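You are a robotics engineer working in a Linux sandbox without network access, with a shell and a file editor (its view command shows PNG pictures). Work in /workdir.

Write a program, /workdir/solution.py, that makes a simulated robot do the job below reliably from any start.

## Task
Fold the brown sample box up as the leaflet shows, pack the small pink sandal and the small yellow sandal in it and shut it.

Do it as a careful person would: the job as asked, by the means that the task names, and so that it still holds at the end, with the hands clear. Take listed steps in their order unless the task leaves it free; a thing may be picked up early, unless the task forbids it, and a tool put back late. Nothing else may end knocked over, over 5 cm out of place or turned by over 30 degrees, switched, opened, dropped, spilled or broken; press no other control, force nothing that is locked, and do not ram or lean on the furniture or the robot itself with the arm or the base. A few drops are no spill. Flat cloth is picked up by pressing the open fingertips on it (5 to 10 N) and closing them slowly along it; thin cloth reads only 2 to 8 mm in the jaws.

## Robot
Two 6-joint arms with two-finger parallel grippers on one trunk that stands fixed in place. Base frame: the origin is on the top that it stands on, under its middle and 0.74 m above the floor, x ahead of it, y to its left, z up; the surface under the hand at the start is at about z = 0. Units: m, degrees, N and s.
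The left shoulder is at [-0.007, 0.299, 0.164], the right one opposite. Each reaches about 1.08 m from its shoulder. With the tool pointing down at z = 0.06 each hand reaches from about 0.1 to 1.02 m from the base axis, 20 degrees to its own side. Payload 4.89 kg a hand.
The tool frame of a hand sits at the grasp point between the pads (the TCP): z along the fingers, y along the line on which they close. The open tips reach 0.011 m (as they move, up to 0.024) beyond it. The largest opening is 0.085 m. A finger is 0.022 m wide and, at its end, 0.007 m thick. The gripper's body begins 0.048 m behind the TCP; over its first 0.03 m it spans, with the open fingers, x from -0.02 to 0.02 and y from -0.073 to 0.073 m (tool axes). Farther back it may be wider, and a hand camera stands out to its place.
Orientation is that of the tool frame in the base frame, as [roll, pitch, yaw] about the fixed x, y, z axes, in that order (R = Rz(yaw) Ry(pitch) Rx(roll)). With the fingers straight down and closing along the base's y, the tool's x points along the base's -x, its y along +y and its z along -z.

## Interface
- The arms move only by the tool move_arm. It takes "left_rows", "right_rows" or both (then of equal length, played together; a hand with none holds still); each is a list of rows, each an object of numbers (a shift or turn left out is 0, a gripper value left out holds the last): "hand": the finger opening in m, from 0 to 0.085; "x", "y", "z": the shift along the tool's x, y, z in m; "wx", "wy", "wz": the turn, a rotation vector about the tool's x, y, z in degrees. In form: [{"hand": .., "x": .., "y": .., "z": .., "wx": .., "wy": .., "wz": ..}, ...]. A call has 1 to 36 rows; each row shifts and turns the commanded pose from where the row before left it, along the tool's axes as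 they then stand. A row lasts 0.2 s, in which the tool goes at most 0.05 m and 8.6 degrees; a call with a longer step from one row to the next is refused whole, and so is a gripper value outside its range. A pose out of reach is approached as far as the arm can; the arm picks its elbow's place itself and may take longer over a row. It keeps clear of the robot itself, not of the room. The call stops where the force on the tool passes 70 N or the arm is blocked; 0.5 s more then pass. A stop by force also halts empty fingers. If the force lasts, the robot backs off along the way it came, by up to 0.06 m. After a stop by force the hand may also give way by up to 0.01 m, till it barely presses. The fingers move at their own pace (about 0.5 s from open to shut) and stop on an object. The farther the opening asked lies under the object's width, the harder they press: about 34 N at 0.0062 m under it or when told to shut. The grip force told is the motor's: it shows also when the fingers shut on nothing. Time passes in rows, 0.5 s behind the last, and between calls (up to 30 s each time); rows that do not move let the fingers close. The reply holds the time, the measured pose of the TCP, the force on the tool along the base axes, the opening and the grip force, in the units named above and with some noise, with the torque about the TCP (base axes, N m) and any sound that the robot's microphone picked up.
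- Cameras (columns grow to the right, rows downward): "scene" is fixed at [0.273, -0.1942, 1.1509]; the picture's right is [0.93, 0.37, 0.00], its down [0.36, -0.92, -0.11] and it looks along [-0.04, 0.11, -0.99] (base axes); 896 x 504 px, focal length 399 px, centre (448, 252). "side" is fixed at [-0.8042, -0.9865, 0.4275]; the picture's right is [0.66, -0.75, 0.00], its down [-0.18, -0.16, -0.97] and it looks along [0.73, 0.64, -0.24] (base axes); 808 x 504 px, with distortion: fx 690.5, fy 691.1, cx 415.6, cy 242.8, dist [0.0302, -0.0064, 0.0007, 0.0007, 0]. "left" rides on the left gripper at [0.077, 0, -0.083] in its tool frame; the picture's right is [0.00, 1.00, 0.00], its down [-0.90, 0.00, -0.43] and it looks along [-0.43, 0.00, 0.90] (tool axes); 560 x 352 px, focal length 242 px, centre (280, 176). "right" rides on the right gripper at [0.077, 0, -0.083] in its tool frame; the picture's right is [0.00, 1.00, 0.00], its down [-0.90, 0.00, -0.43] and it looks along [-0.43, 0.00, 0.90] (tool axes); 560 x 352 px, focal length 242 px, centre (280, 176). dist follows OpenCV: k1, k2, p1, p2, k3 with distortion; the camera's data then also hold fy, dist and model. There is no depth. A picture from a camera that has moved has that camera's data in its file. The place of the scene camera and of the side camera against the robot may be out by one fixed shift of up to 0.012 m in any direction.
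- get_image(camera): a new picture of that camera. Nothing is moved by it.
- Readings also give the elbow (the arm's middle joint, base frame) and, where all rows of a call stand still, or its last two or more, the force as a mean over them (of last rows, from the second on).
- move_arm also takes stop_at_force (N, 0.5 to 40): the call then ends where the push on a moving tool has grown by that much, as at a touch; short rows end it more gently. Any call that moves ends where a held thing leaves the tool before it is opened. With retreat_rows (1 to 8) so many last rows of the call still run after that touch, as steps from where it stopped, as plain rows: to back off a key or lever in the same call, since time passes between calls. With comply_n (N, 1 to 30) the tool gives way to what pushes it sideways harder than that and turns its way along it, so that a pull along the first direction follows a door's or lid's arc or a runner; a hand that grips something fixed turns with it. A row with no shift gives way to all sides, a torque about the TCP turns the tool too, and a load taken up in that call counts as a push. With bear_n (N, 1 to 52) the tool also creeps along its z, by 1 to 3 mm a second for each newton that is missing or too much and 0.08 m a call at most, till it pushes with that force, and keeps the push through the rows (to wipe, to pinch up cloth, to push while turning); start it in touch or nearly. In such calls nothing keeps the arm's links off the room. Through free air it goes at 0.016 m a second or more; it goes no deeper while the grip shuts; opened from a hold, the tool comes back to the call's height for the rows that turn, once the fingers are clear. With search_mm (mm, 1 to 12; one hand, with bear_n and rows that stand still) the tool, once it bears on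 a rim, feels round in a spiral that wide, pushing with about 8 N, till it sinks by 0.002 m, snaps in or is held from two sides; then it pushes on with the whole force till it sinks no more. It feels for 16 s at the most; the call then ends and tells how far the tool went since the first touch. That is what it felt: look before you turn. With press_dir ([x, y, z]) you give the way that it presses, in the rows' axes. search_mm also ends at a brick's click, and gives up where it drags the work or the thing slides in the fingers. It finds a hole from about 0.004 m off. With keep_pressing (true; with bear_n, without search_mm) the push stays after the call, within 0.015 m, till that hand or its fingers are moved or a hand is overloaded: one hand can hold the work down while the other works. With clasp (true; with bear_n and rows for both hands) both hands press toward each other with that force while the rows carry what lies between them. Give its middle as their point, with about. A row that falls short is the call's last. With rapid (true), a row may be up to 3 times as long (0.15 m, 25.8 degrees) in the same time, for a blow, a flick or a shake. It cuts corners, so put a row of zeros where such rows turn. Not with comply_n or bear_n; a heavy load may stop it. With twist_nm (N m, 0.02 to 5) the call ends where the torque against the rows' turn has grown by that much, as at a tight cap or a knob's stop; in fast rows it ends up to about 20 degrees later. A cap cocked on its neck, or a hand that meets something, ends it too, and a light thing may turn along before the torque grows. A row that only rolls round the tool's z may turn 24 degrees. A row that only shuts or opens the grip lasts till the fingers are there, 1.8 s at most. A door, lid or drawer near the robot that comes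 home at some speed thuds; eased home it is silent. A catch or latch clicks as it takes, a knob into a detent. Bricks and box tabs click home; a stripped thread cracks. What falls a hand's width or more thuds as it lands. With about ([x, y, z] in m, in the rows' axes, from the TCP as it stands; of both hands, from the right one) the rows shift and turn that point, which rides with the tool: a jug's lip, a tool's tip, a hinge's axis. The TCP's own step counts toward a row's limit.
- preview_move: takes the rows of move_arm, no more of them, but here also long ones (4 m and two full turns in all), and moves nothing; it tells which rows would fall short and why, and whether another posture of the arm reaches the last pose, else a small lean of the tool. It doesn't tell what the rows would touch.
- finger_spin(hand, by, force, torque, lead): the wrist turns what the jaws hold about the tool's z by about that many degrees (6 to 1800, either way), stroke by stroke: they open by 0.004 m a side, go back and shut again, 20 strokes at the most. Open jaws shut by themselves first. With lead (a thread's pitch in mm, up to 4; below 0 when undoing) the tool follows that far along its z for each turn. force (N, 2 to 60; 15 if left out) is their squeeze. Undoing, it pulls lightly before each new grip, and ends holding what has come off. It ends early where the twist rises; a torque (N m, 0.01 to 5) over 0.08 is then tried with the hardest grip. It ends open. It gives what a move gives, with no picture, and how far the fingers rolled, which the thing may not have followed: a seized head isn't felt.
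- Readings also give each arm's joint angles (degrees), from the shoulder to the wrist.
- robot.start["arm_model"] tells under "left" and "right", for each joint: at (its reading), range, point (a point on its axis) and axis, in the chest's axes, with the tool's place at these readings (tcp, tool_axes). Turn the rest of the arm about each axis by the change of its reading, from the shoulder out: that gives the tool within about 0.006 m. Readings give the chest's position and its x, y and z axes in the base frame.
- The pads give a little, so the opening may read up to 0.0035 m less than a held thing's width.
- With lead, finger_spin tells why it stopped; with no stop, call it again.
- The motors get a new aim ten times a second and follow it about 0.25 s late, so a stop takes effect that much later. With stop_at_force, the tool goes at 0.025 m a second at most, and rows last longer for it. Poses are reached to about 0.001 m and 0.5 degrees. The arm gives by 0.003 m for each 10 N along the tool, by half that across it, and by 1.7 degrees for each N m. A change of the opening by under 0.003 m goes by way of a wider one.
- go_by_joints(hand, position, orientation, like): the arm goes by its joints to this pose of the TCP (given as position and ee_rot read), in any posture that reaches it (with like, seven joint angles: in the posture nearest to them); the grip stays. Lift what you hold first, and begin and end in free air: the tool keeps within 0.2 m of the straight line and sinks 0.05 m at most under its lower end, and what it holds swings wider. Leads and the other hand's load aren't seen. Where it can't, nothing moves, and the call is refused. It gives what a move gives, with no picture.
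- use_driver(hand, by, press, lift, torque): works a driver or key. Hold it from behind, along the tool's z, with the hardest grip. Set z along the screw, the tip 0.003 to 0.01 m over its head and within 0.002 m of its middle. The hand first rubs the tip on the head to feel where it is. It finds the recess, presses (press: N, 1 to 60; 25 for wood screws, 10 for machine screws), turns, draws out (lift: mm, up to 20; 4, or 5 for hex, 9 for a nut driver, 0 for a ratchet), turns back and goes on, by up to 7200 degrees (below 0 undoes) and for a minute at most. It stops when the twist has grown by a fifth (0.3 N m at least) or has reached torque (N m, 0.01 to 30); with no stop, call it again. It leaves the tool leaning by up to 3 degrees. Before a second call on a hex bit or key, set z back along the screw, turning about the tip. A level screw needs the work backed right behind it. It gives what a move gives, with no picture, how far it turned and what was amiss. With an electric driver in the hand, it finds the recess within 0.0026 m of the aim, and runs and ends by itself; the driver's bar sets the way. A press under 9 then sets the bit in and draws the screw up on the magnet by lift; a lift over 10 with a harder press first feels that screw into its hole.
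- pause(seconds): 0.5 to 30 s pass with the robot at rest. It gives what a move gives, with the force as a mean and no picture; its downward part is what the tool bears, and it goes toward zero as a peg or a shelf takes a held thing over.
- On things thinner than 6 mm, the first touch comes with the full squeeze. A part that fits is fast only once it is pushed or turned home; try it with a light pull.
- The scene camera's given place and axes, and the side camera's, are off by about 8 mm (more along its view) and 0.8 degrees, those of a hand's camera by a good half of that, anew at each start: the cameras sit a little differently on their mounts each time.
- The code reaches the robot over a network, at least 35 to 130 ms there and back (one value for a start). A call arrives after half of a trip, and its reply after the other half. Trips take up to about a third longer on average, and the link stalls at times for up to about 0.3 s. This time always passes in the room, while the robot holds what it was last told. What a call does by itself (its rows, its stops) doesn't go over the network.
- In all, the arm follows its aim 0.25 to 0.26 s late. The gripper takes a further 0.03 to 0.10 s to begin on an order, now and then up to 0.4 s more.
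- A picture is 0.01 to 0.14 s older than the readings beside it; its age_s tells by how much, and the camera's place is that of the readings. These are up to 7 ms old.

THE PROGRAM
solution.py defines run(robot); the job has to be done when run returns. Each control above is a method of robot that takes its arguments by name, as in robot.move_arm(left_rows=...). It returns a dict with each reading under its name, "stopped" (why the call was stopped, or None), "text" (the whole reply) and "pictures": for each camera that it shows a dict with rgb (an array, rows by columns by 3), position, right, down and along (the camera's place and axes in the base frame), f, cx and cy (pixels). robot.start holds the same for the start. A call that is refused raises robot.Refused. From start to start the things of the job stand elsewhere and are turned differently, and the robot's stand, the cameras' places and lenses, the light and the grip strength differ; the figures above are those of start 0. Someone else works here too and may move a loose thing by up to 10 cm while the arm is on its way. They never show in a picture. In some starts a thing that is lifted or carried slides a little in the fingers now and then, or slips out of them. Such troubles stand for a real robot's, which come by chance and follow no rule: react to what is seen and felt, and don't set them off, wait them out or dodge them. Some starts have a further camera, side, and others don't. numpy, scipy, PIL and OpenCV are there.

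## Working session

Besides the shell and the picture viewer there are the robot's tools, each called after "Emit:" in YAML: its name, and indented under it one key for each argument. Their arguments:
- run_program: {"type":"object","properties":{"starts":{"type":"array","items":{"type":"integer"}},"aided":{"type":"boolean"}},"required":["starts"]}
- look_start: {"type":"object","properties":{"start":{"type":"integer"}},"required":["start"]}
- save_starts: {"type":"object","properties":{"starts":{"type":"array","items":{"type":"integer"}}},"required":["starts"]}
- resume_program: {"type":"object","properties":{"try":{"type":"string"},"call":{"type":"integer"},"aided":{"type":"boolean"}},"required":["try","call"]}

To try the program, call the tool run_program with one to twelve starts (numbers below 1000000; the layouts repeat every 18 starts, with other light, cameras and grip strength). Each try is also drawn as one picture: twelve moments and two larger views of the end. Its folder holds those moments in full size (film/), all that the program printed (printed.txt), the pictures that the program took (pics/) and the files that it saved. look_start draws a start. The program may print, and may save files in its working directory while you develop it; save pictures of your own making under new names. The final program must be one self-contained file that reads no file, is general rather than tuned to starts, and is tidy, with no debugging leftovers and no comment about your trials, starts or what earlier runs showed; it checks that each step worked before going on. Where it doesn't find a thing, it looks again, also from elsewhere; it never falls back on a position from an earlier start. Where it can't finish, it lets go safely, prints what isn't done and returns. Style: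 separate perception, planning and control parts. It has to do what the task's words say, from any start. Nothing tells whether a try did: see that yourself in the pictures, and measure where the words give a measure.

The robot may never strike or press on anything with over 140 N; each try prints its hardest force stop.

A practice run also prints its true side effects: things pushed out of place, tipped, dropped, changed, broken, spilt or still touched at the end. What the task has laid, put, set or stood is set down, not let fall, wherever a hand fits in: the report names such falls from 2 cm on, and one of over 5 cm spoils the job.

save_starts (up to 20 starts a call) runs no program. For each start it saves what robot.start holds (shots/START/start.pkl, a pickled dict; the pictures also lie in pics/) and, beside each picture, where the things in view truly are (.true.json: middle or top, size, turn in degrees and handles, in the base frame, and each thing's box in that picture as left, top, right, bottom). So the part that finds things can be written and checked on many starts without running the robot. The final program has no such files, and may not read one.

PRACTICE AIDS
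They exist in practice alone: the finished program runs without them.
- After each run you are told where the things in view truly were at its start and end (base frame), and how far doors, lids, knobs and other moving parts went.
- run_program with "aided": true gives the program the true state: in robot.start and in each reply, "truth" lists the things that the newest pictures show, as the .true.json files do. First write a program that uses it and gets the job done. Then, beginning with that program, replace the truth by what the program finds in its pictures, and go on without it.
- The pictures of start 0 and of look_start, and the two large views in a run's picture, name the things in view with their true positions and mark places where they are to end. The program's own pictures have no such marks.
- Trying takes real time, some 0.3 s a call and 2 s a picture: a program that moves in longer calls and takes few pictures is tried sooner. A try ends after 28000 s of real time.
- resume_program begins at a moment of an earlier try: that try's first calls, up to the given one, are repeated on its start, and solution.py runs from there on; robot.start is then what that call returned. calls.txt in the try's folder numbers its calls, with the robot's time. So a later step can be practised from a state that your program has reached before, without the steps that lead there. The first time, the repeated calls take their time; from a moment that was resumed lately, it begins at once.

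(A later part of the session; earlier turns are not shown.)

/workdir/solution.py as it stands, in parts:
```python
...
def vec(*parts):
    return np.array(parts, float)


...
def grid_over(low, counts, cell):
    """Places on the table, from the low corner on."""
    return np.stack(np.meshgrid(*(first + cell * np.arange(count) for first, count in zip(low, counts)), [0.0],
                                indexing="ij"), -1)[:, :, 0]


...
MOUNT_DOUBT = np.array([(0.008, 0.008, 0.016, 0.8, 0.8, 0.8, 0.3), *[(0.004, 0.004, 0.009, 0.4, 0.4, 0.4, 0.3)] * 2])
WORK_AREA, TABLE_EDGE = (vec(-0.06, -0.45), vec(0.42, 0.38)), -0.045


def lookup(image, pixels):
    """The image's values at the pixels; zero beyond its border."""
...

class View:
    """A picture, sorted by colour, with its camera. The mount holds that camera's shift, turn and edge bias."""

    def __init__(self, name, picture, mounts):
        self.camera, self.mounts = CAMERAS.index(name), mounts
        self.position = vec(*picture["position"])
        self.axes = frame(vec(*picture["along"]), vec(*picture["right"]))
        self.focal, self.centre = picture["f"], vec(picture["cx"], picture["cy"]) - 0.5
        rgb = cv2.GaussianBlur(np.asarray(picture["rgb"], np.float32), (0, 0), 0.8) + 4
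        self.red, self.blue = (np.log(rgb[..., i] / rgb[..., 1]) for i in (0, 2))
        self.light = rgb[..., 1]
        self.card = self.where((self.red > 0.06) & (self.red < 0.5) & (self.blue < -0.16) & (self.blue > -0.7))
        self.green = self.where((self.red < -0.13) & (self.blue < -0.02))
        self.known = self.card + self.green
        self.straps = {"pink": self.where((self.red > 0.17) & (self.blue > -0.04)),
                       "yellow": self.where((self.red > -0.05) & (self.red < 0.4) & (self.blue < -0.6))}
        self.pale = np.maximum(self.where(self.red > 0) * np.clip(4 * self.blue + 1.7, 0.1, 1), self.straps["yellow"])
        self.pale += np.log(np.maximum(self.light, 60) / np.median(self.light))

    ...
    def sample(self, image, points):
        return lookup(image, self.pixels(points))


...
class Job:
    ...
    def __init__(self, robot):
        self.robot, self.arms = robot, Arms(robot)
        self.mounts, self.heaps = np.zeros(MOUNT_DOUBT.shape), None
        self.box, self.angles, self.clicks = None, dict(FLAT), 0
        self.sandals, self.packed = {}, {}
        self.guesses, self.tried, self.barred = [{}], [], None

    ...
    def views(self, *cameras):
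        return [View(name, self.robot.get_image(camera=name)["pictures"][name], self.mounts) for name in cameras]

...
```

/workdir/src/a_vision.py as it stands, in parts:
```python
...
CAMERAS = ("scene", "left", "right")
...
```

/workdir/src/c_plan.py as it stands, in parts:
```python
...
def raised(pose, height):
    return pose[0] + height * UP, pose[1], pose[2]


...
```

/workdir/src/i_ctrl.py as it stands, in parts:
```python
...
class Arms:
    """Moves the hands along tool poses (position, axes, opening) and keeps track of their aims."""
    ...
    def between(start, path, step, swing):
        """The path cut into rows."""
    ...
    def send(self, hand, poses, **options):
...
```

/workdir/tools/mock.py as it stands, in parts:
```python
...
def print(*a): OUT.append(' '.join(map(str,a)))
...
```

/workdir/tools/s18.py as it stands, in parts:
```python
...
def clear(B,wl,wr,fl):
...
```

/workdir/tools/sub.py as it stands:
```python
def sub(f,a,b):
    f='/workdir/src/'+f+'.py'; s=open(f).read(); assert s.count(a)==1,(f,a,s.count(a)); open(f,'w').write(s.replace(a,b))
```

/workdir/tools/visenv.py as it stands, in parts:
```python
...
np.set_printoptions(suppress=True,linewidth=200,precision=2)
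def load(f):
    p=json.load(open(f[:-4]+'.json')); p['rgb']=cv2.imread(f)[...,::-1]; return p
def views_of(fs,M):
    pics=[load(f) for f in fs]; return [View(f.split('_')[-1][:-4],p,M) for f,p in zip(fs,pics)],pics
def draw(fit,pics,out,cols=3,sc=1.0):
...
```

View /workdir/v/p91.png

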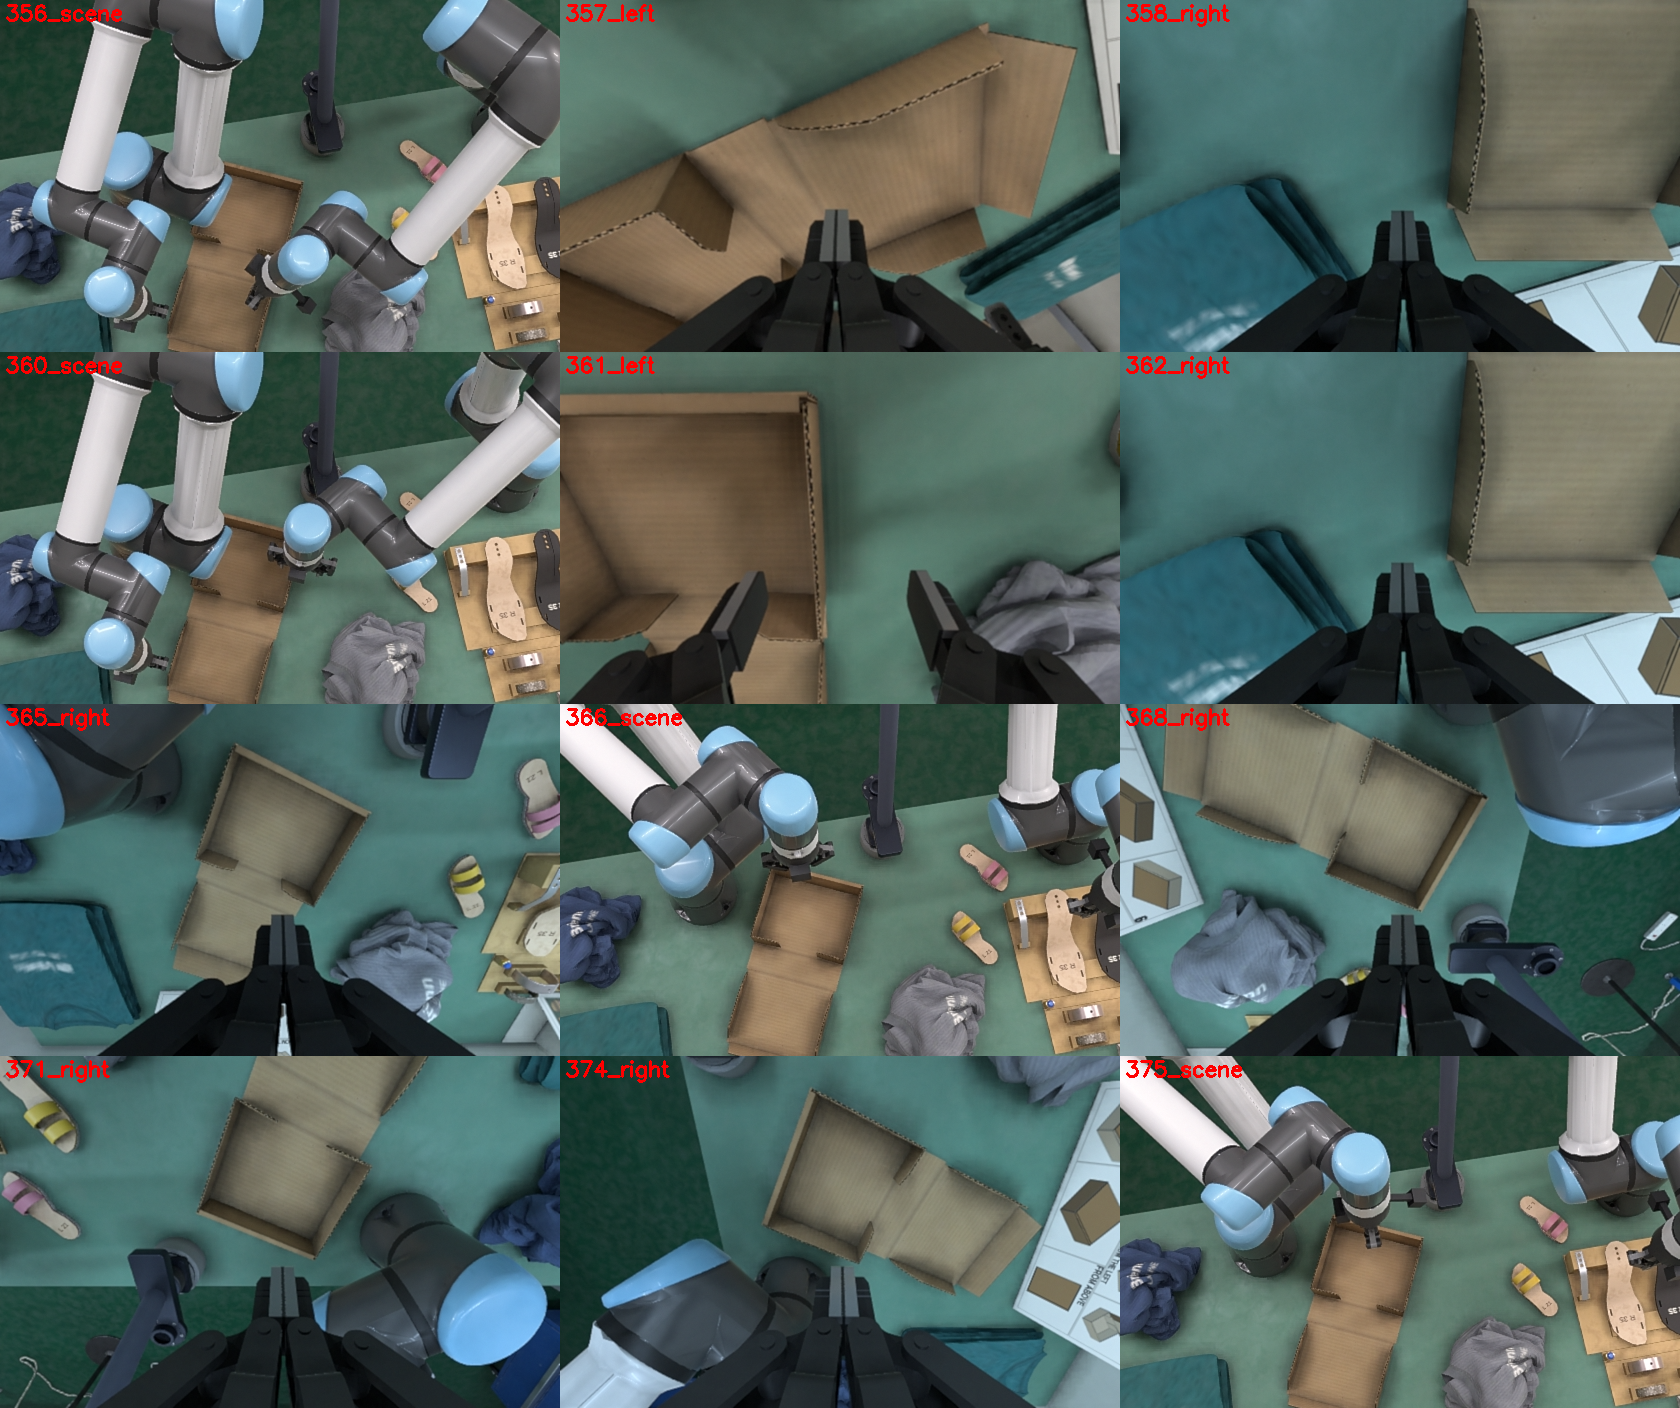

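View /workdir/v/p80.png

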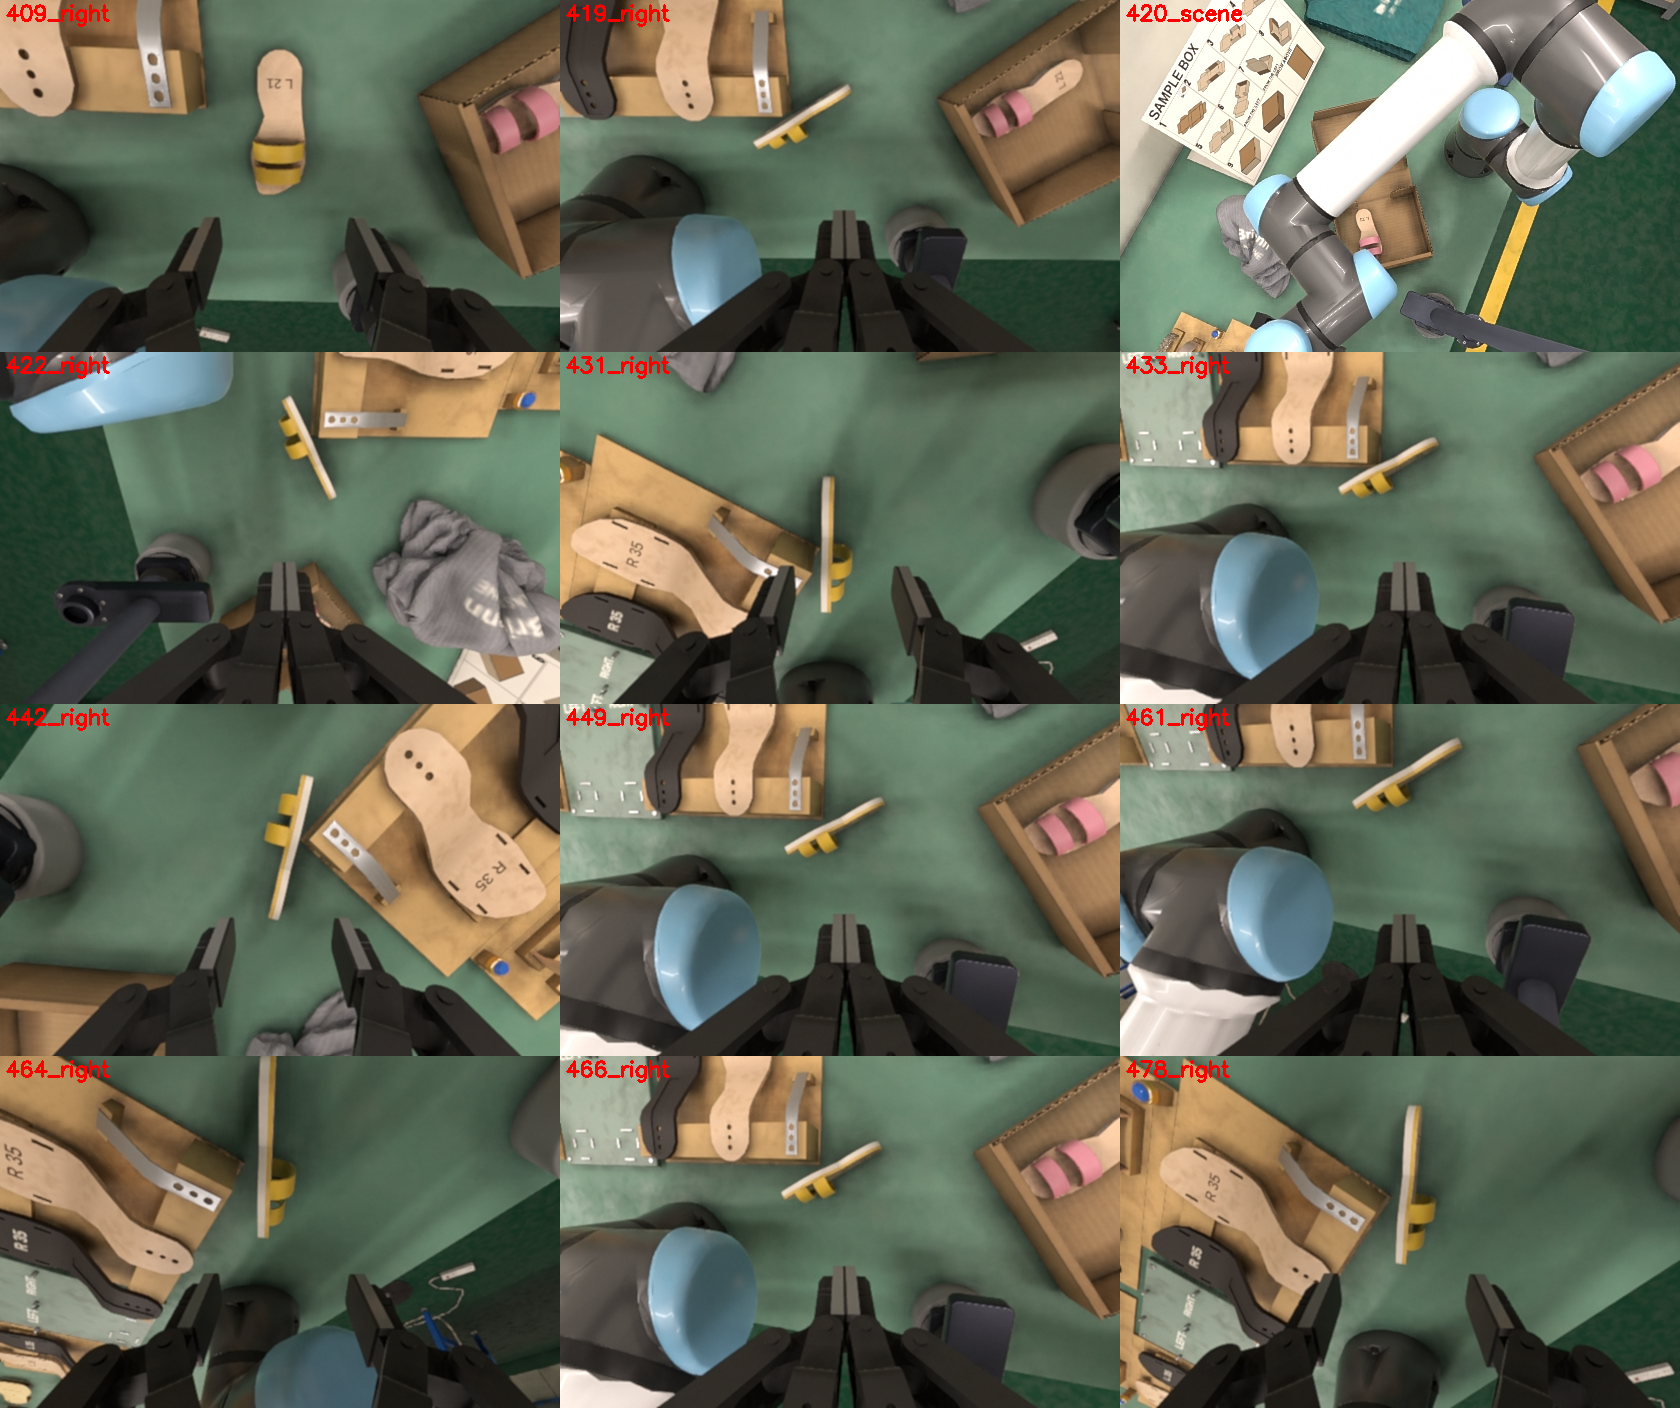

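```bash
cd /workdir; cat > /tmp/c.py <<'E'
exec(open('/workdir/tools/visenv.py').read())
M=np.zeros((3,7))
import glob
rows=[]
for d in sorted(glob.glob('runs/10[23]_*')+glob.glob('runs/09[5]_*')+glob.glob('runs/08[679]_*')):
    out=[]
    for cam in CAMERAS:
        fs=[f for f in sorted(glob.glob(d+'/pics/*_%s.png'%cam)) if '/000_' not in f][1:4]
        V,_=views_of(fs,M)
        R=np.concatenate([v.red.ravel() for v in V]);B=np.concatenate([v.blue.ravel() for v in V]);L=np.concatenate([v.light.ravel() for v in V])
        g=(R<-0.13)&(R>-0.65)&(B<0.1)&(L>70)
        gr,gb=np.median(R[g]),np.median(B[g])
        c=(R>gr+0.4)&(R<gr+0.85)&(B<gb-0.08)&(B>gb-0.5)&(L>40)
        out.append('%s g%5.2f %5.2f c%5.2f %5.2f'%(cam[0],gr,gb,np.median(R[c]),np.median(B[c])))
    print(d[5:].ljust(13),' | '.join(out))
E
python3 /tmp/c.py
cat src/a_base.py src/a_things.py src/a_vision.py src/b_kin.py src/c_plan.py src/i_ctrl.py > solution.py; cat >> solution.py <<'E'
def run(robot):
    def say(r):
        print('T',r.get('time'),'w',r['right_gripper_width'],'gf',r['right_gripper_force'],'p',r['right_position'],r['right_ee_rot'],'F',r['right_contact_force'],r.get('stopped'),[l for l in r['text'].split('\n') if not re.match(r'(time|left|right|chest)',l)],[(t['centre'],t['yaw'],t['tilt']) for t in r.get('truth',[]) if t['name']=='small yellow sandal'])
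    say(robot.start); say(robot.get_image(camera='right'))
    a=Arms(robot); top=raised(a.aim['right'],0.125)
    for k in range(3):
        a.send('right',a.between(a.aim['right'],[top],0.025,7.5)); say(a.reading); say(robot.get_image(camera='right'))
E
```

```text
086_start18   s g-0.28 -0.17 c 0.18 -0.32 | l g-0.31 -0.17 c 0.17 -0.30 | r g-0.30 -0.17 c 0.17 -0.30
086_start23   s g-0.29 -0.11 c 0.18 -0.25 | l g-0.31 -0.14 c 0.17 -0.27 | r g-0.32 -0.12 c 0.15 -0.24
086_start31   s g-0.32 -0.16 c 0.15 -0.29 | l g-0.29 -0.18 c 0.19 -0.31 | r g-0.31 -0.16 c 0.16 -0.29
086_start32   s g-0.30 -0.16 c 0.17 -0.30 | l g-0.33 -0.12 c 0.15 -0.25 | r g-0.27 -0.16 c 0.20 -0.30
086_start33   s g-0.31 -0.12 c 0.17 -0.26 | l g-0.31 -0.11 c 0.16 -0.24 | r g-0.27 -0.12 c 0.19 -0.25
086_start34   s g-0.27 -0.12 c 0.18 -0.27 | l g-0.34 -0.12 c 0.14 -0.24 | r g-0.35 -0.11 c 0.13 -0.23
086_start35   s g-0.28 -0.15 c 0.18 -0.29 | l g-0.22 -0.19 c 0.25 -0.32 | r g-0.26 -0.17 c 0.20 -0.30
086_start37   s g-0.26 -0.19 c 0.19 -0.33 | l g-0.27 -0.19 c 0.20 -0.31 | r g-0.28 -0.16 c 0.19 -0.29
087_start39   s g-0.23 -0.17 c 0.23 -0.32 | l g-0.24 -0.19 c 0.24 -0.32 | r g-0.26 -0.17 c 0.21 -0.30
087_start40   s g-0.32 -0.16 c 0.18 -0.29 | l g-0.23 -0.19 c 0.24 -0.32 | r g-0.25 -0.17 c 0.21 -0.30
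087_start41   s g-0.23 -0.18 c 0.22 -0.33 | l g-0.27 -0.18 c 0.20 -0.31 | r g-0.24 -0.20 c 0.23 -0.33
087_start42   s g-0.31 -0.14 c 0.16 -0.28 | l g-0.30 -0.14 c 0.17 -0.27 | r g-0.33 -0.15 c 0.14 -0.28
087_start45   s g-0.26 -0.15 c 0.21 -0.28 | l g-0.28 -0.11 c 0.18 -0.24 | r g-0.23 -0.15 c 0.23 -0.27
087_start47   s g-0.33 -0.07 c 0.15 -0.21 | l g-0.32 -0.08 c 0.16 -0.21 | r g-0.28 -0.11 c 0.19 -0.24
087_start48   s g-0.35 -0.09 c 0.13 -0.23 | l g-0.35 -0.10 c 0.13 -0.23 | r g-0.34 -0.09 c 0.14 -0.21
087_start49   s g-0.27 -0.12 c 0.20 -0.26 | l g-0.33 -0.14 c 0.14 -0.27 | r g-0.30 -0.14 c 0.17 -0.27
089_start50   s g-0.22 -0.18 c 0.24 -0.32 | l g-0.25 -0.16 c 0.23 -0.29 | r g-0.24 -0.17 c 0.23 -0.30
089_start51   s g-0.30 -0.11 c 0.15 -0.26 | l g-0.34 -0.12 c 0.14 -0.25 | r g-0.30 -0.11 c 0.16 -0.24
089_start52   s g-0.30 -0.13 c 0.15 -0.28 | l g-0.33 -0.14 c 0.14 -0.27 | r g-0.34 -0.12 c 0.12 -0.25
089_start53   s g-0.29 -0.13 c 0.18 -0.27 | l g-0.29 -0.15 c 0.18 -0.29 | r g-0.28 -0.16 c 0.18 -0.29
089_start54   s g-0.32 -0.13 c 0.16 -0.27 | l g-0.32 -0.12 c 0.16 -0.25 | r g-0.31 -0.13 c 0.16 -0.25
089_start55   s g-0.28 -0.20 c 0.18 -0.33 | l g-0.30 -0.21 c 0.17 -0.34 | r g-0.30 -0.22 c 0.17 -0.34
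089_start56   s g-0.31 -0.07 c 0.15 -0.21 | l g-0.32 -0.08 c 0.16 -0.21 | r g-0.31 -0.05 c 0.15 -0.18
089_start57   s g-0.26 -0.16 c 0.20 -0.31 | l g-0.28 -0.17 c 0.20 -0.30 | r g-0.26 -0.17 c 0.21 -0.30
089_start58   s g-0.26 -0.15 c 0.20 -0.29 | l g-0.27 -0.17 c 0.20 -0.30 | r g-0.30 -0.15 c 0.17 -0.28
095_start59   s g-0.28 -0.14 c 0.18 -0.30 | l g-0.28 -0.16 c 0.19 -0.29 | r g-0.26 -0.17 c 0.21 -0.30
095_start60   s g-0.29 -0.17 c 0.19 -0.31 | l g-0.27 -0.18 c 0.18 -0.30 | r g-0.24 -0.17 c 0.21 -0.30
095_start61   s g-0.27 -0.15 c 0.19 -0.29 | l g-0.30 -0.11 c 0.18 -0.24 | r g-0.32 -0.13 c 0.15 -0.26
095_start62   s g-0.29 -0.10 c 0.19 -0.23 | l g-0.31 -0.12 c 0.17 -0.25 | r g-0.26 -0.14 c 0.21 -0.27
095_start63   s g-0.22 -0.20 c 0.25 -0.34 | l g-0.28 -0.19 c 0.20 -0.32 | r g-0.29 -0.18 c 0.19 -0.30
095_start64   s g-0.32 -0.08 c 0.15 -0.22 | l g-0.31 -0.11 c 0.18 -0.23 | r g-0.28 -0.11 c 0.21 -0.23
095_start65   s g-0.27 -0.15 c 0.19 -0.29 | l g-0.31 -0.14 c 0.17 -0.27 | r g-0.30 -0.15 c 0.16 -0.28
095_start66   s g-0.24 -0.19 c 0.22 -0.34 | l g-0.26 -0.18 c 0.21 -0.31 | r g-0.23 -0.20 c 0.24 -0.33
095_start67   s g-0.27 -0.20 c 0.20 -0.35 | l g-0.26 -0.22 c 0.22 -0.36 | r g-0.29 -0.21 c 0.18 -0.34
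095_start74   s g-0.30 -0.18 c 0.16 -0.32 | l g-0.23 -0.20 c 0.23 -0.33 | r g-0.27 -0.19 c 0.18 -0.32
095_start75   s g-0.29 -0.10 c 0.17 -0.24 | l g-0.32 -0.09 c 0.16 -0.22 | r g-0.30 -0.13 c 0.18 -0.25
102_start132  s g-0.29 -0.11 c 0.18 -0.26 | l g-0.28 -0.12 c 0.19 -0.25 | r g-0.25 -0.13 c 0.22 -0.26
102_start68   s g-0.43 -0.15 c 0.15 -0.27 | l g-0.30 -0.18 c 0.17 -0.31 | r g-0.28 -0.19 c 0.18 -0.32
102_start69   s g-0.34 -0.11 c 0.11 -0.25 | l g-0.34 -0.13 c 0.14 -0.26 | r g-0.28 -0.17 c 0.20 -0.29
102_start70   s g-0.28 -0.12 c 0.18 -0.26 | l g-0.32 -0.14 c 0.16 -0.27 | r g-0.26 -0.17 c 0.22 -0.30
102_start71   s g-0.31 -0.13 c 0.15 -0.28 | l g-0.28 -0.16 c 0.18 -0.30 | r g-0.32 -0.14 c 0.14 -0.27
102_start72   s g-0.26 -0.21 c 0.20 -0.36 | l g-0.22 -0.21 c 0.26 -0.34 | r g-0.27 -0.17 c 0.21 -0.29
102_start73   s g-0.31 -0.12 c 0.15 -0.27 | l g-0.33 -0.16 c 0.14 -0.28 | r g-0.35 -0.12 c 0.12 -0.25
102_start76   s g-0.31 -0.13 c 0.16 -0.28 | l g-0.27 -0.17 c 0.21 -0.30 | r g-0.28 -0.17 c 0.19 -0.30
102_start77   s g-0.26 -0.15 c 0.21 -0.29 | l g-0.25 -0.18 c 0.22 -0.31 | r g-0.24 -0.17 c 0.23 -0.30
102_start83   s g-0.31 -0.10 c 0.15 -0.23 | l g-0.27 -0.13 c 0.20 -0.27 | r g-0.26 -0.13 c 0.20 -0.26
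102_start85   s g-0.34 -0.12 c 0.13 -0.26 | l g-0.30 -0.15 c 0.17 -0.28 | r g-0.31 -0.14 c 0.15 -0.26
102_start92   s g-0.27 -0.21 c 0.19 -0.35 | l g-0.28 -0.20 c 0.18 -0.33 | r g-0.26 -0.20 c 0.19 -0.33
103_start103  s g-0.29 -0.15 c 0.18 -0.29 | l g-0.25 -0.19 c 0.23 -0.32 | r g-0.29 -0.13 c 0.17 -0.26
103_start79   s g-0.25 -0.19 c 0.22 -0.33 | l g-0.20 -0.22 c 0.27 -0.35 | r g-0.22 -0.24 c 0.25 -0.37
103_start80   s g-0.36 -0.20 c 0.22 -0.32 | l g-0.25 -0.19 c 0.23 -0.32 | r g-0.24 -0.19 c 0.23 -0.32
103_start81   s g-0.23 -0.23 c 0.25 -0.37 | l g-0.21 -0.22 c 0.27 -0.35 | r g-0.26 -0.21 c 0.22 -0.34
103_start82   s g-0.33 -0.05 c 0.13 -0.18 | l g-0.33 -0.13 c 0.15 -0.26 | r g-0.34 -0.12 c 0.14 -0.24
103_start84   s g-0.30 -0.15 c 0.18 -0.28 | l g-0.28 -0.16 c 0.21 -0.29 | r g-0.28 -0.16 c 0.20 -0.28
103_start87   s g-0.30 -0.09 c 0.16 -0.23 | l g-0.27 -0.16 c 0.20 -0.28 | r g-0.28 -0.14 c 0.19 -0.27
103_start88   s g-0.27 -0.21 c 0.20 -0.35 | l g-0.27 -0.21 c 0.21 -0.34 | r g-0.29 -0.21 c 0.18 -0.33
103_start90   s g-0.38 -0.12 c 0.19 -0.26 | l g-0.30 -0.12 c 0.17 -0.25 | r g-0.27 -0.14 c 0.19 -0.26
103_start91   s g-0.27 -0.12 c 0.19 -0.26 | l g-0.31 -0.12 c 0.17 -0.24 | r g-0.46 -0.03 c 0.02 -0.15
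103_start93   s g-0.28 -0.17 c 0.18 -0.31 | l g-0.26 -0.21 c 0.22 -0.34 | r g-0.31 -0.16 c 0.17 -0.28
103_start94   s g-0.28 -0.16 c 0.18 -0.31 | l g-0.30 -0.16 c 0.17 -0.29 | r g-0.30 -0.14 c 0.16 -0.27
```

Emit:
resume_program:
  try: "103_start80"
  call: 380
  aided: true

```text
start 80: the program crashed; ended at 653 s after 1 calls; force stops 0; side effects: yellow sample is still touched; picture: runs/104_start80/film.png
truly, at the start (base frame, m): brown sample box middle [0.115, -0.206, 0.002], turned -178.0 degrees; small pink sandal middle [0.103, 0.128, 0.015], turned -9.0 degrees; brown sample box inside top [0.115, -0.208, 0.003], turned -178.0 degrees; small yellow sandal middle [0.133, 0.05, 0.015], turned 0.0 degrees; grey t-shirt middle [0.43, -0.019, 0.047]; brown sample box left lid wing middle [0.243, -0.431, 0.002], turned to 0.0 degrees (shut 90.0, open 0.0); brown sample box left back ear middle [0.25, -0.314, 0.002], turned to 0.0 degrees (shut 90.0, open 0.0); box leaflet middle [0.627, -0.323, 0.133], turned -89.0 degrees; folded teal t-shirt middle [0.467, -0.724, 0.029], turned -89.0 degrees; folded teal t-shirt middle [0.484, -0.719, 0.009], turned -91.0 degrees; brown sample box left front ear middle [0.241, -0.089, 0.002], turned to -0.0 degrees (shut 90.0, open 0.0); brown sample box lid flap middle [0.127, -0.538, 0.002], turned to 0.0 degrees (shut 90.0, open 0.0); brown sample box lid middle [0.123, -0.432, 0.002], turned to 0.0 degrees (shut 90.0, open 0.0); brown sample box left side middle [0.246, -0.201, 0.002], turned to 0.0 degrees (shut 90.0, open 0.0); brown sample box back wall middle [0.119, -0.322, 0.002], turned to -0.0 degrees (shut 90.0, open 0.0); bent shank middle [0.257, 0.212, 0.035], turned 0.0 degrees
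truly, at the end (base frame, m): brown sample box middle [0.188, -0.131, 0.002], turned -143.0 degrees; small pink sandal middle [0.214, -0.11, 0.018], turned 127.0 degrees; brown sample box inside top [0.189, -0.132, 0.003], turned -143.0 degrees; small yellow sandal middle [0.18, 0.125, 0.015], turned -179.0 degrees; bent shank middle [0.257, 0.212, 0.035], turned 0.0 degrees; brown sample box left front ear middle [0.195, -0.021, 0.03], turned to 89.6 degrees (shut 90.0, open 0.0); brown sample box front wall middle [0.136, -0.061, 0.031], turned to 89.6 degrees (shut 90.0, open 0.0); brown sample box inner wall middle [0.14, -0.067, 0.032], turned to 99.5 degrees (shut 90.0, open 0.0); brown sample box wall top middle [0.138, -0.064, 0.06], turned to 79.7 degrees (shut 90.0, open 0.0); brown sample box left side middle [0.269, -0.07, 0.031], turned to 90.3 degrees (shut 90.0, open 0.0); right footbed middle [0.311, 0.294, 0.033], turned 0.0 degrees; brown sample box right front ear middle [0.08, -0.108, 0.031], turned to 89.6 degrees (shut 90.0, open 0.0); right slotted sole middle [0.311, 0.405, 0.033], turned 0.0 degrees; jewel stud middle [0.438, 0.234, 0.022], turned 0.0 degrees; brown sample box left back ear middle [0.294, -0.152, 0.03], turned to 93.4 degrees (shut 90.0, open 0.0); tall silver strap middle [0.47, 0.302, 0.034], turned 0.0 degrees
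truly, parts that move: brown sample box left lid wing turns from 90 (shut) to 0 (open) degrees: 0 at the start, 0 to 172 on the way, 90.6 at the end; brown sample box left back ear turns from 90 (shut) to 0 (open) degrees: 0 at the start, -78.8 to 160.2 on the way, 93.4 at the end; brown sample box left front ear turns from 90 (shut) to 0 (open) degrees: -0 at the start, -78.8 to 159.9 on the way, 89.6 at the end; brown sample box lid flap turns from 90 (shut) to 0 (open) degrees: 0 at the start, -0.2 to 118.6 on the way, 60.5 at the end; brown sample box lid turns from 90 (shut) to 0 (open) degrees: 0 at the start, -0.2 to 13.9 on the way, 2.7 at the end; brown sample box left side turns from 90 (shut) to 0 (open) degrees: 0 at the start, 0 to 161.5 on the way, 90.3 at the end; brown sample box back wall turns from 90 (shut) to 0 (open) degrees: -0 at the start, -3.6 to 86.5 on the way, 33.9 at the end; brown sample box front wall turns from 90 (shut) to 0 (open) degrees: -0 at the start, -4 to 90.5 on the way, 89.6 at the end
T 652.7 w 0.0533 gf 19.2 p [0.1614, 0.1251, 0.0242] [-179.9, 0.1, 1.2] F [0.2, 1.7, 0.3] None [] [([0.18, 0.125, 0.015], -179.0, 0)]
Traceback (most recent call last):
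  File "solution.py", line 1056, in run
    say(robot.start); say(robot.get_image(camera='right'))
                      ~~~^^^^^^^^^^^^^^^^^^^^^^^^^^^^^^^^^
  File "solution.py", line 1055, in say
    print('T',r.get('time'),'w',r['right_gripper_width'],'gf',r['right_gripper_force'],'p',r['right_position'],r['right_ee_rot'],'F',r['right_contact_force'],r.get('stopped'),[l for l in r['text'].split('\n') if not re.match(r'(time|left|right|chest)',l)],[(t['centre'],t['yaw'],t['tilt']) for t in r.get('truth',[]) if t['name']=='small yellow sandal'])
                                ~^^^^^^^^^^^^^^^^^^^^^^^
KeyError: 'right_gripper_width'
```

```bash
cd /workdir; sed -i "s/say(robot.get_image(camera='right'))/robot.get_image(camera='right')/g" solution.py; tail -8 solution.py | cut -c1-160
```

```text
def run(robot):
    def say(r):
        print('T',r.get('time'),'w',r['right_gripper_width'],'gf',r['right_gripper_force'],'p',r['right_position'],r['right_ee_rot'],'F',r['right_contact_force'
    say(robot.start); robot.get_image(camera='right')
    a=Arms(robot); top=raised(a.aim['right'],0.125)
    for k in range(3):
        a.send('right',a.between(a.aim['right'],[top],0.025,7.5)); say(a.reading); robot.get_image(camera='right')
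```

Emit:
resume_program:
  try: "103_start80"
  call: 380
  aided: true

```text
start 80: the program ran to its end; ended at 656 s after 7 calls; force stops 0; side effects: yellow sample is still touched; picture: runs/105_start80/film.png
truly, at the start (base frame, m): brown sample box middle [0.115, -0.206, 0.002], turned -178.0 degrees; small pink sandal middle [0.103, 0.128, 0.015], turned -9.0 degrees; brown sample box inside top [0.115, -0.208, 0.003], turned -178.0 degrees; small yellow sandal middle [0.133, 0.05, 0.015], turned 0.0 degrees; grey t-shirt middle [0.43, -0.019, 0.047]; brown sample box left lid wing middle [0.243, -0.431, 0.002], turned to 0.0 degrees (shut 90.0, open 0.0); brown sample box left back ear middle [0.25, -0.314, 0.002], turned to 0.0 degrees (shut 90.0, open 0.0); box leaflet middle [0.627, -0.323, 0.133], turned -89.0 degrees; folded teal t-shirt middle [0.467, -0.724, 0.029], turned -89.0 degrees; folded teal t-shirt middle [0.484, -0.719, 0.009], turned -91.0 degrees; brown sample box left front ear middle [0.241, -0.089, 0.002], turned to -0.0 degrees (shut 90.0, open 0.0); brown sample box lid flap middle [0.127, -0.538, 0.002], turned to 0.0 degrees (shut 90.0, open 0.0); brown sample box lid middle [0.123, -0.432, 0.002], turned to 0.0 degrees (shut 90.0, open 0.0); brown sample box left side middle [0.246, -0.201, 0.002], turned to 0.0 degrees (shut 90.0, open 0.0); brown sample box back wall middle [0.119, -0.322, 0.002], turned to -0.0 degrees (shut 90.0, open 0.0); bent shank middle [0.257, 0.212, 0.035], turned 0.0 degrees
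truly, at the end (base frame, m): brown sample box middle [0.188, -0.131, 0.002], turned -143.0 degrees; small pink sandal middle [0.214, -0.11, 0.018], turned 127.0 degrees; brown sample box inside top [0.189, -0.132, 0.003], turned -143.0 degrees; small yellow sandal middle [0.181, 0.124, 0.14], turned -179.0 degrees; bent shank middle [0.257, 0.212, 0.035], turned 0.0 degrees; brown sample box wall top middle [0.138, -0.064, 0.06], turned to 79.7 degrees (shut 90.0, open 0.0); brown sample box front wall middle [0.136, -0.061, 0.031], turned to 89.6 degrees (shut 90.0, open 0.0); brown sample box inner wall middle [0.14, -0.067, 0.032], turned to 99.5 degrees (shut 90.0, open 0.0); brown sample box left side middle [0.269, -0.07, 0.031], turned to 90.3 degrees (shut 90.0, open 0.0); right footbed middle [0.311, 0.294, 0.033], turned 0.0 degrees; right slotted sole middle [0.311, 0.405, 0.033], turned 0.0 degrees; tall silver strap middle [0.47, 0.302, 0.034], turned 0.0 degrees; jewel stud middle [0.438, 0.234, 0.022], turned 0.0 degrees; grey t-shirt middle [0.43, -0.019, 0.047]; padded heel pin middle [0.498, 0.386, 0.033], turned 0.0 degrees; brown sample box left back ear middle [0.294, -0.152, 0.03], turned to 93.4 degrees (shut 90.0, open 0.0)
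truly, parts that move: brown sample box left lid wing turns from 90 (shut) to 0 (open) degrees: 0 at the start, 0 to 0 on the way, 0 at the end; brown sample box left back ear turns from 90 (shut) to 0 (open) degrees: 0 at the start, 0 to 93.4 on the way, 93.4 at the end; brown sample box left front ear turns from 90 (shut) to 0 (open) degrees: -0 at the start, -0 to -0 on the way, -0 at the end; brown sample box lid flap turns from 90 (shut) to 0 (open) degrees: 0 at the start, 0 to 0 on the way, 0 at the end; brown sample box lid turns from 90 (shut) to 0 (open) degrees: 0 at the start, 0 to 0 on the way, 0 at the end; brown sample box left side turns from 90 (shut) to 0 (open) degrees: 0 at the start, 0 to 90.3 on the way, 90.3 at the end; brown sample box back wall turns from 90 (shut) to 0 (open) degrees: -0 at the start, -0 to -0 on the way, -0 at the end; brown sample box front wall turns from 90 (shut) to 0 (open) degrees: 89.6 at the start, 89.6 to 89.6 on the way, 89.6 at the end
T 652.7 w 0.0533 gf 19.2 p [0.1614, 0.1251, 0.0242] [-179.9, 0.1, 1.2] F [0.2, 1.7, 0.3] None [] [([0.18, 0.125, 0.015], -179.0, 0)]
T 654.3 w 0.0533 gf 20.1 p [0.1625, 0.1234, 0.1495] [-179.9, 0.2, 1.2] F [0.3, 0.0, -0.5] None [] [([0.181, 0.124, 0.14], -179.0, 0)]
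T 655.1 w 0.0533 gf 20.2 p [0.1626, 0.1236, 0.1494] [-179.9, 0.1, 1.2] F [-0.1, -0.3, -0.4] None [] [([0.181, 0.124, 0.14], -179.0, 0)]
T 655.9 w 0.0533 gf 19.7 p [0.1626, 0.1236, 0.1494] [-179.8, 0.1, 1.2] F [-0.5, -0.2, -0.1] None [] [([0.181, 0.124, 0.14], -179.0, 0)]
```

```bash
cd /workdir; cp old/final_v4.py solution.py; rm -rf old/src_v4; cp -r src old/src_v4; grep -n "SOLE" src/a_things.py; grep -n -A26 "^class Place" src/*.py | cut -d- -f3-; cat > /tmp/e.py <<'E'
exec(open('/workdir/tools/sub.py').read())
sub('a_vision','''WORK_AREA, TABLE_EDGE = (vec(-0.06, -0.45), vec(0.42, 0.38)), -0.045
''','''WORK_AREA, TABLE_EDGE = (vec(-0.06, -0.45), vec(0.42, 0.38)), -0.045
TABLE_SPOTS = grid_over((TABLE_EDGE, -0.6), (60, 100), 0.01)
TABLE_TINT, CARD_TINT = (-0.28, -0.15), (0.19, -0.28)
''')
sub('a_vision','''class View:
    """A picture, sorted by colour, with its camera. The mount holds that camera's shift, turn and edge bias."""

    def __init__(self, name, picture, mounts):
''','''class Balance:
    """A camera's white balance. A tint is the logarithm of red and of blue, each against green."""

    def __init__(self):
        self.tally = np.zeros((141, 141))

    def cast(self, red, blue):
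        """Takes in more tints; returns the shift that lays the table's and the card's tints on the commonest ones so far."""
        self.tally += np.histogram2d(red, blue, 141, [(-0.705, 0.705)] * 2)[0]
        density, shifts = np.sqrt(ndimage.gaussian_filter(self.tally, 2)), grid_over((-0.23, -0.2), (47, 41), 0.01)[..., :2].reshape(-1, 2)
        support = sum(density[tuple(np.rint(100 * (shifts + tint) + 70).astype(int).T)] for tint in (TABLE_TINT, CARD_TINT))
        return shifts[np.argmax((support + 1) * (1 - np.hypot(*shifts.T)))]


class View:
    """A picture, sorted by colour, with its camera. The mount holds that camera's shift, turn and edge bias."""

    def __init__(self, name, picture, mounts, balance):
''')
sub('a_vision','''        self.red, self.blue = (np.log(rgb[..., i] / rgb[..., 1]) for i in (0, 2))
        self.light = rgb[..., 1]
''','''        tints, self.light = [np.log(rgb[..., i] / rgb[..., 1]) for i in (0, 2)], rgb[..., 1]
        lit = self.sample(self.light, TABLE_SPOTS) > 60
        cast = balance.cast(*(self.sample(tint, TABLE_SPOTS)[lit] for tint in tints))
        self.red, self.blue = (tint - float(shift) for tint, shift in zip(tints, cast))
''')
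sub('j_job','''        self.mounts, self.heaps = np.zeros(MOUNT_DOUBT.shape), None
''','''        self.mounts, self.balances, self.heaps = np.zeros(MOUNT_DOUBT.shape), {name: Balance() for name in CAMERAS}, None
''')
sub('j_job','''["pictures"][name], self.mounts) for name''','''["pictures"][name], self.mounts, self.balances[name]) for name''')
E
python3 /tmp/e.py
python3 - <<'E'
s=open('/workdir/tools/visenv.py').read()
s=s.replace("View(f.split('_')[-1][:-4],p,M) for","View(f.split('_')[-1][:-4],p,M,BAL[os.path.dirname(f),f.split('_')[-1]]) for").replace("def load(f):","BAL=collections.defaultdict(Balance)\ndef load(f):")
open('/workdir/tools/visenv.py','w').write(s)
E
cat > /tmp/c.py <<'E'
exec(open('/workdir/tools/visenv.py').read())
M=np.zeros((3,7)); import time
LAST=[]; oc=Balance.cast
def c(s,*a): r=oc(s,*a); LAST.append(r); return r
Balance.cast=c
for d in sorted(glob.glob('runs/10[23]_*')+glob.glob('runs/089_*')):
    out=[]
    for cam in CAMERAS:
        fs=[f for f in sorted(glob.glob(d+'/pics/*_%s.png'%cam)) if '/000_' not in f]; fs=fs[:5]+fs[5::6]; LAST.clear()
        views_of(fs,M); L=(np.array(LAST)*100).round().astype(int)
        out.append('%s %s %s %s'%(L[0],L[1],L[-1],np.abs(L[1:]-L[-1]).max()))
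    print(d[5:].ljust(13),' | '.join(out))
E
time python3 /tmp/c.py
```

```text
16:SOLE, SOLE_TOP = np.array([(-67, 0), (-62, 12), (-51, 18), (-20, 20), (6, 24), (28, 26), (44, 23), (58, 12), (68, -4), (68, -17),
src/a_things.py:24:class Place:
    """A place and turn on the table. Of the box, u runs to its left side and v to its front wall; of a sandal, u to its toe."""

    def __init__(self, x, y, angle):
        self.origin, self.angle = vec(x, y, 0.0), wrap(angle)
        self.u, self.v = heading(angle), heading(angle + 90)
        self.axes = np.column_stack([self.u, self.v, UP])

    def at(self, u, v, z=0.0):
        return self.origin + u * self.u + v * self.v + z * UP

    def local(self, points):
        return (points - self.origin) @ self.axes

    def near(self, other, distance, angle):
        return np.linalg.norm(other.origin - self.origin) < distance and abs(wrap(other.angle - self.angle)) < angle


def mirrored(half):
    return half + [(-u, v) for u, v in half[::-1]]


def blank():
    """The flat blank: for each convex panel its parent, a point of its crease, the way out from there, and its outline."""
    panels = {
        "base": (None, (0, 0), (0, 1), mirrored([(HALF_U, -HALF_V), (HALF_U, HALF_V)])),
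        "front": ("base", (0, HALF_V), (0, 1), mirrored([(0.103, HALF_V), (0.103, 0.1445)])),
089_start50   [ 6 -4] [ 6 -4] [ 6 -4] 0 | [ 3 -1] [ 3 -1] [ 3 -1] 1 | [ 6 -2] [ 4 -2] [ 4 -2] 0
089_start51   [-3  3] [-3  3] [-2  3] 1 | [-6  3] [-5  3] [-5  3] 0 | [0 4] [-2  4] [-2  3] 1
089_start52   [-3  1] [-2  1] [-2  1] 1 | [-4  1] [-4  1] [-4  1] 0 | [-5  3] [-6  3] [-6  3] 0
089_start53   [0 2] [0 2] [0 2] 0 | [-1  0] [-1  0] [0 0] 1 | [ 0 -1] [-1 -1] [ 0 -1] 1
089_start54   [-4  2] [-4  2] [-3  2] 1 | [-4  3] [-4  3] [-3  3] 1 | [-1  3] [-3  2] [-3  2] 0
089_start55   [ 0 -5] [ 0 -5] [ 0 -5] 0 | [-2 -6] [-2 -6] [-2 -6] 0 | [-1 -6] [-2 -6] [-1 -7] 1
089_start56   [-3  8] [-3  8] [-3  8] 0 | [-4  7] [-3  7] [-3  7] 0 | [-3 11] [-4 10] [-3 10] 1
089_start57   [ 2 -1] [ 2 -1] [ 2 -2] 1 | [ 0 -2] [ 0 -2] [ 1 -2] 1 | [ 3 -1] [ 1 -2] [ 2 -2] 1
089_start58   [1 0] [2 0] [2 0] 0 | [ 1 -2] [ 1 -2] [ 1 -2] 0 | [-1  0] [-2  0] [-1  0] 1
102_start132  [-1  4] [-1  3] [0 3] 1 | [1 4] [0 3] [1 3] 1 | [3 2] [3 2] [3 2] 0
102_start68   [-3  1] [-3  1] [-3  0] 1 | [-2 -2] [-2 -2] [-2 -2] 0 | [ 1 -4] [ 0 -4] [ 0 -4] 1
102_start69   [-7  4] [-7  4] [-7  4] 0 | [-5  2] [-5  2] [-5  2] 0 | [ 2 -1] [ 1 -1] [ 1 -2] 1
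102_start70   [0 2] [0 2] [0 2] 0 | [-4  0] [-3  1] [-3  1] 0 | [ 4 -2] [ 3 -2] [ 3 -2] 0
102_start71   [-3  1] [-3  1] [-3  1] 0 | [-1 -2] [-1 -2] [ 0 -1] 1 | [-4  1] [-4  1] [-4  1] 0
102_start72   [ 2 -6] [ 2 -6] [ 2 -6] 0 | [ 7 -5] [ 7 -6] [ 7 -6] 1 | [ 2 -1] [ 1 -1] [ 2 -2] 1
102_start73   [-3  3] [-3  3] [-3  3] 0 | [-4 -1] [-4  0] [-4  0] 0 | [-4  4] [-7  3] [-6  3] 1
102_start76   [-3  2] [-3  2] [-3  2] 0 | [ 1 -2] [ 1 -2] [ 1 -2] 0 | [ 1 -1] [ 0 -2] [ 0 -2] 0
102_start77   [1 0] [2 0] [2 0] 0 | [ 3 -3] [ 3 -3] [ 3 -3] 0 | [ 4 -2] [ 4 -2] [ 4 -2] 0
102_start83   [-3  5] [-3  5] [-3  5] 0 | [1 2] [1 1] [1 2] 1 | [2 2] [1 2] [2 1] 1
102_start85   [-6  3] [-6  3] [-6  3] 0 | [-1  0] [-2  0] [-2  0] 0 | [-3  2] [-4  1] [-3  1] 1
102_start92   [ 1 -6] [ 1 -6] [ 1 -6] 0 | [ 0 -4] [-1 -5] [ 0 -5] 1 | [ 1 -5] [ 0 -5] [ 1 -5] 1
103_start103  [-1 -1] [-1 -1] [0 0] 1 | [ 4 -3] [ 4 -4] [ 4 -4] 0 | [-2  2] [-2  2] [-2  2] 0
103_start79   [ 3 -4] [ 3 -4] [ 3 -4] 0 | [ 8 -7] [ 8 -7] [ 8 -7] 0 | [ 6 -9] [ 6 -9] [ 6 -9] 0
103_start80   [ 4 -3] [ 4 -3] [ 4 -3] 0 | [ 4 -4] [ 4 -4] [ 4 -4] 1 | [ 5 -4] [ 4 -4] [ 5 -4] 1
103_start81   [ 6 -8] [ 6 -8] [ 6 -8] 0 | [ 8 -7] [ 8 -7] [ 8 -7] 0 | [ 3 -5] [ 3 -6] [ 3 -6] 0
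103_start82   [-5 10] [-5 10] [-5 10] 0 | [-5  2] [-5  2] [-4  2] 1 | [-3  4] [-5  3] [-5  3] 0
103_start84   [-1  1] [-1  1] [-1  0] 1 | [ 1 -1] [ 1 -1] [ 1 -1] 0 | [1 0] [0 0] [ 1 -1] 1
103_start87   [-3  6] [-2  6] [-2  6] 0 | [1 0] [1 0] [1 0] 0 | [2 1] [0 1] [0 0] 1
103_start88   [ 1 -6] [ 1 -6] [ 1 -6] 0 | [ 2 -6] [ 2 -6] [ 2 -6] 0 | [ 0 -5] [-1 -5] [ 0 -5] 1
103_start90   [1 3] [1 3] [1 3] 0 | [-1  4] [-2  3] [-2  3] 0 | [4 3] [1 2] [1 1] 1
103_start91   [1 3] [1 3] [1 3] 0 | [-2  3] [-2  4] [-2  4] 0 | [-16  13] [-17  13] [-17  12] 1
103_start93   [ 0 -2] [ 0 -2] [ 0 -2] 0 | [ 2 -6] [ 2 -6] [ 3 -6] 1 | [-1  0] [-2  0] [-2 -1] 1
103_start94   [ 0 -1] [ 0 -1] [ 0 -1] 0 | [-2 -1] [-2 -1] [-1 -1] 1 | [-2  1] [-3  1] [-2  1] 1
real	0m42.856s
user	0m33.160s
sys	0m8.357s
```

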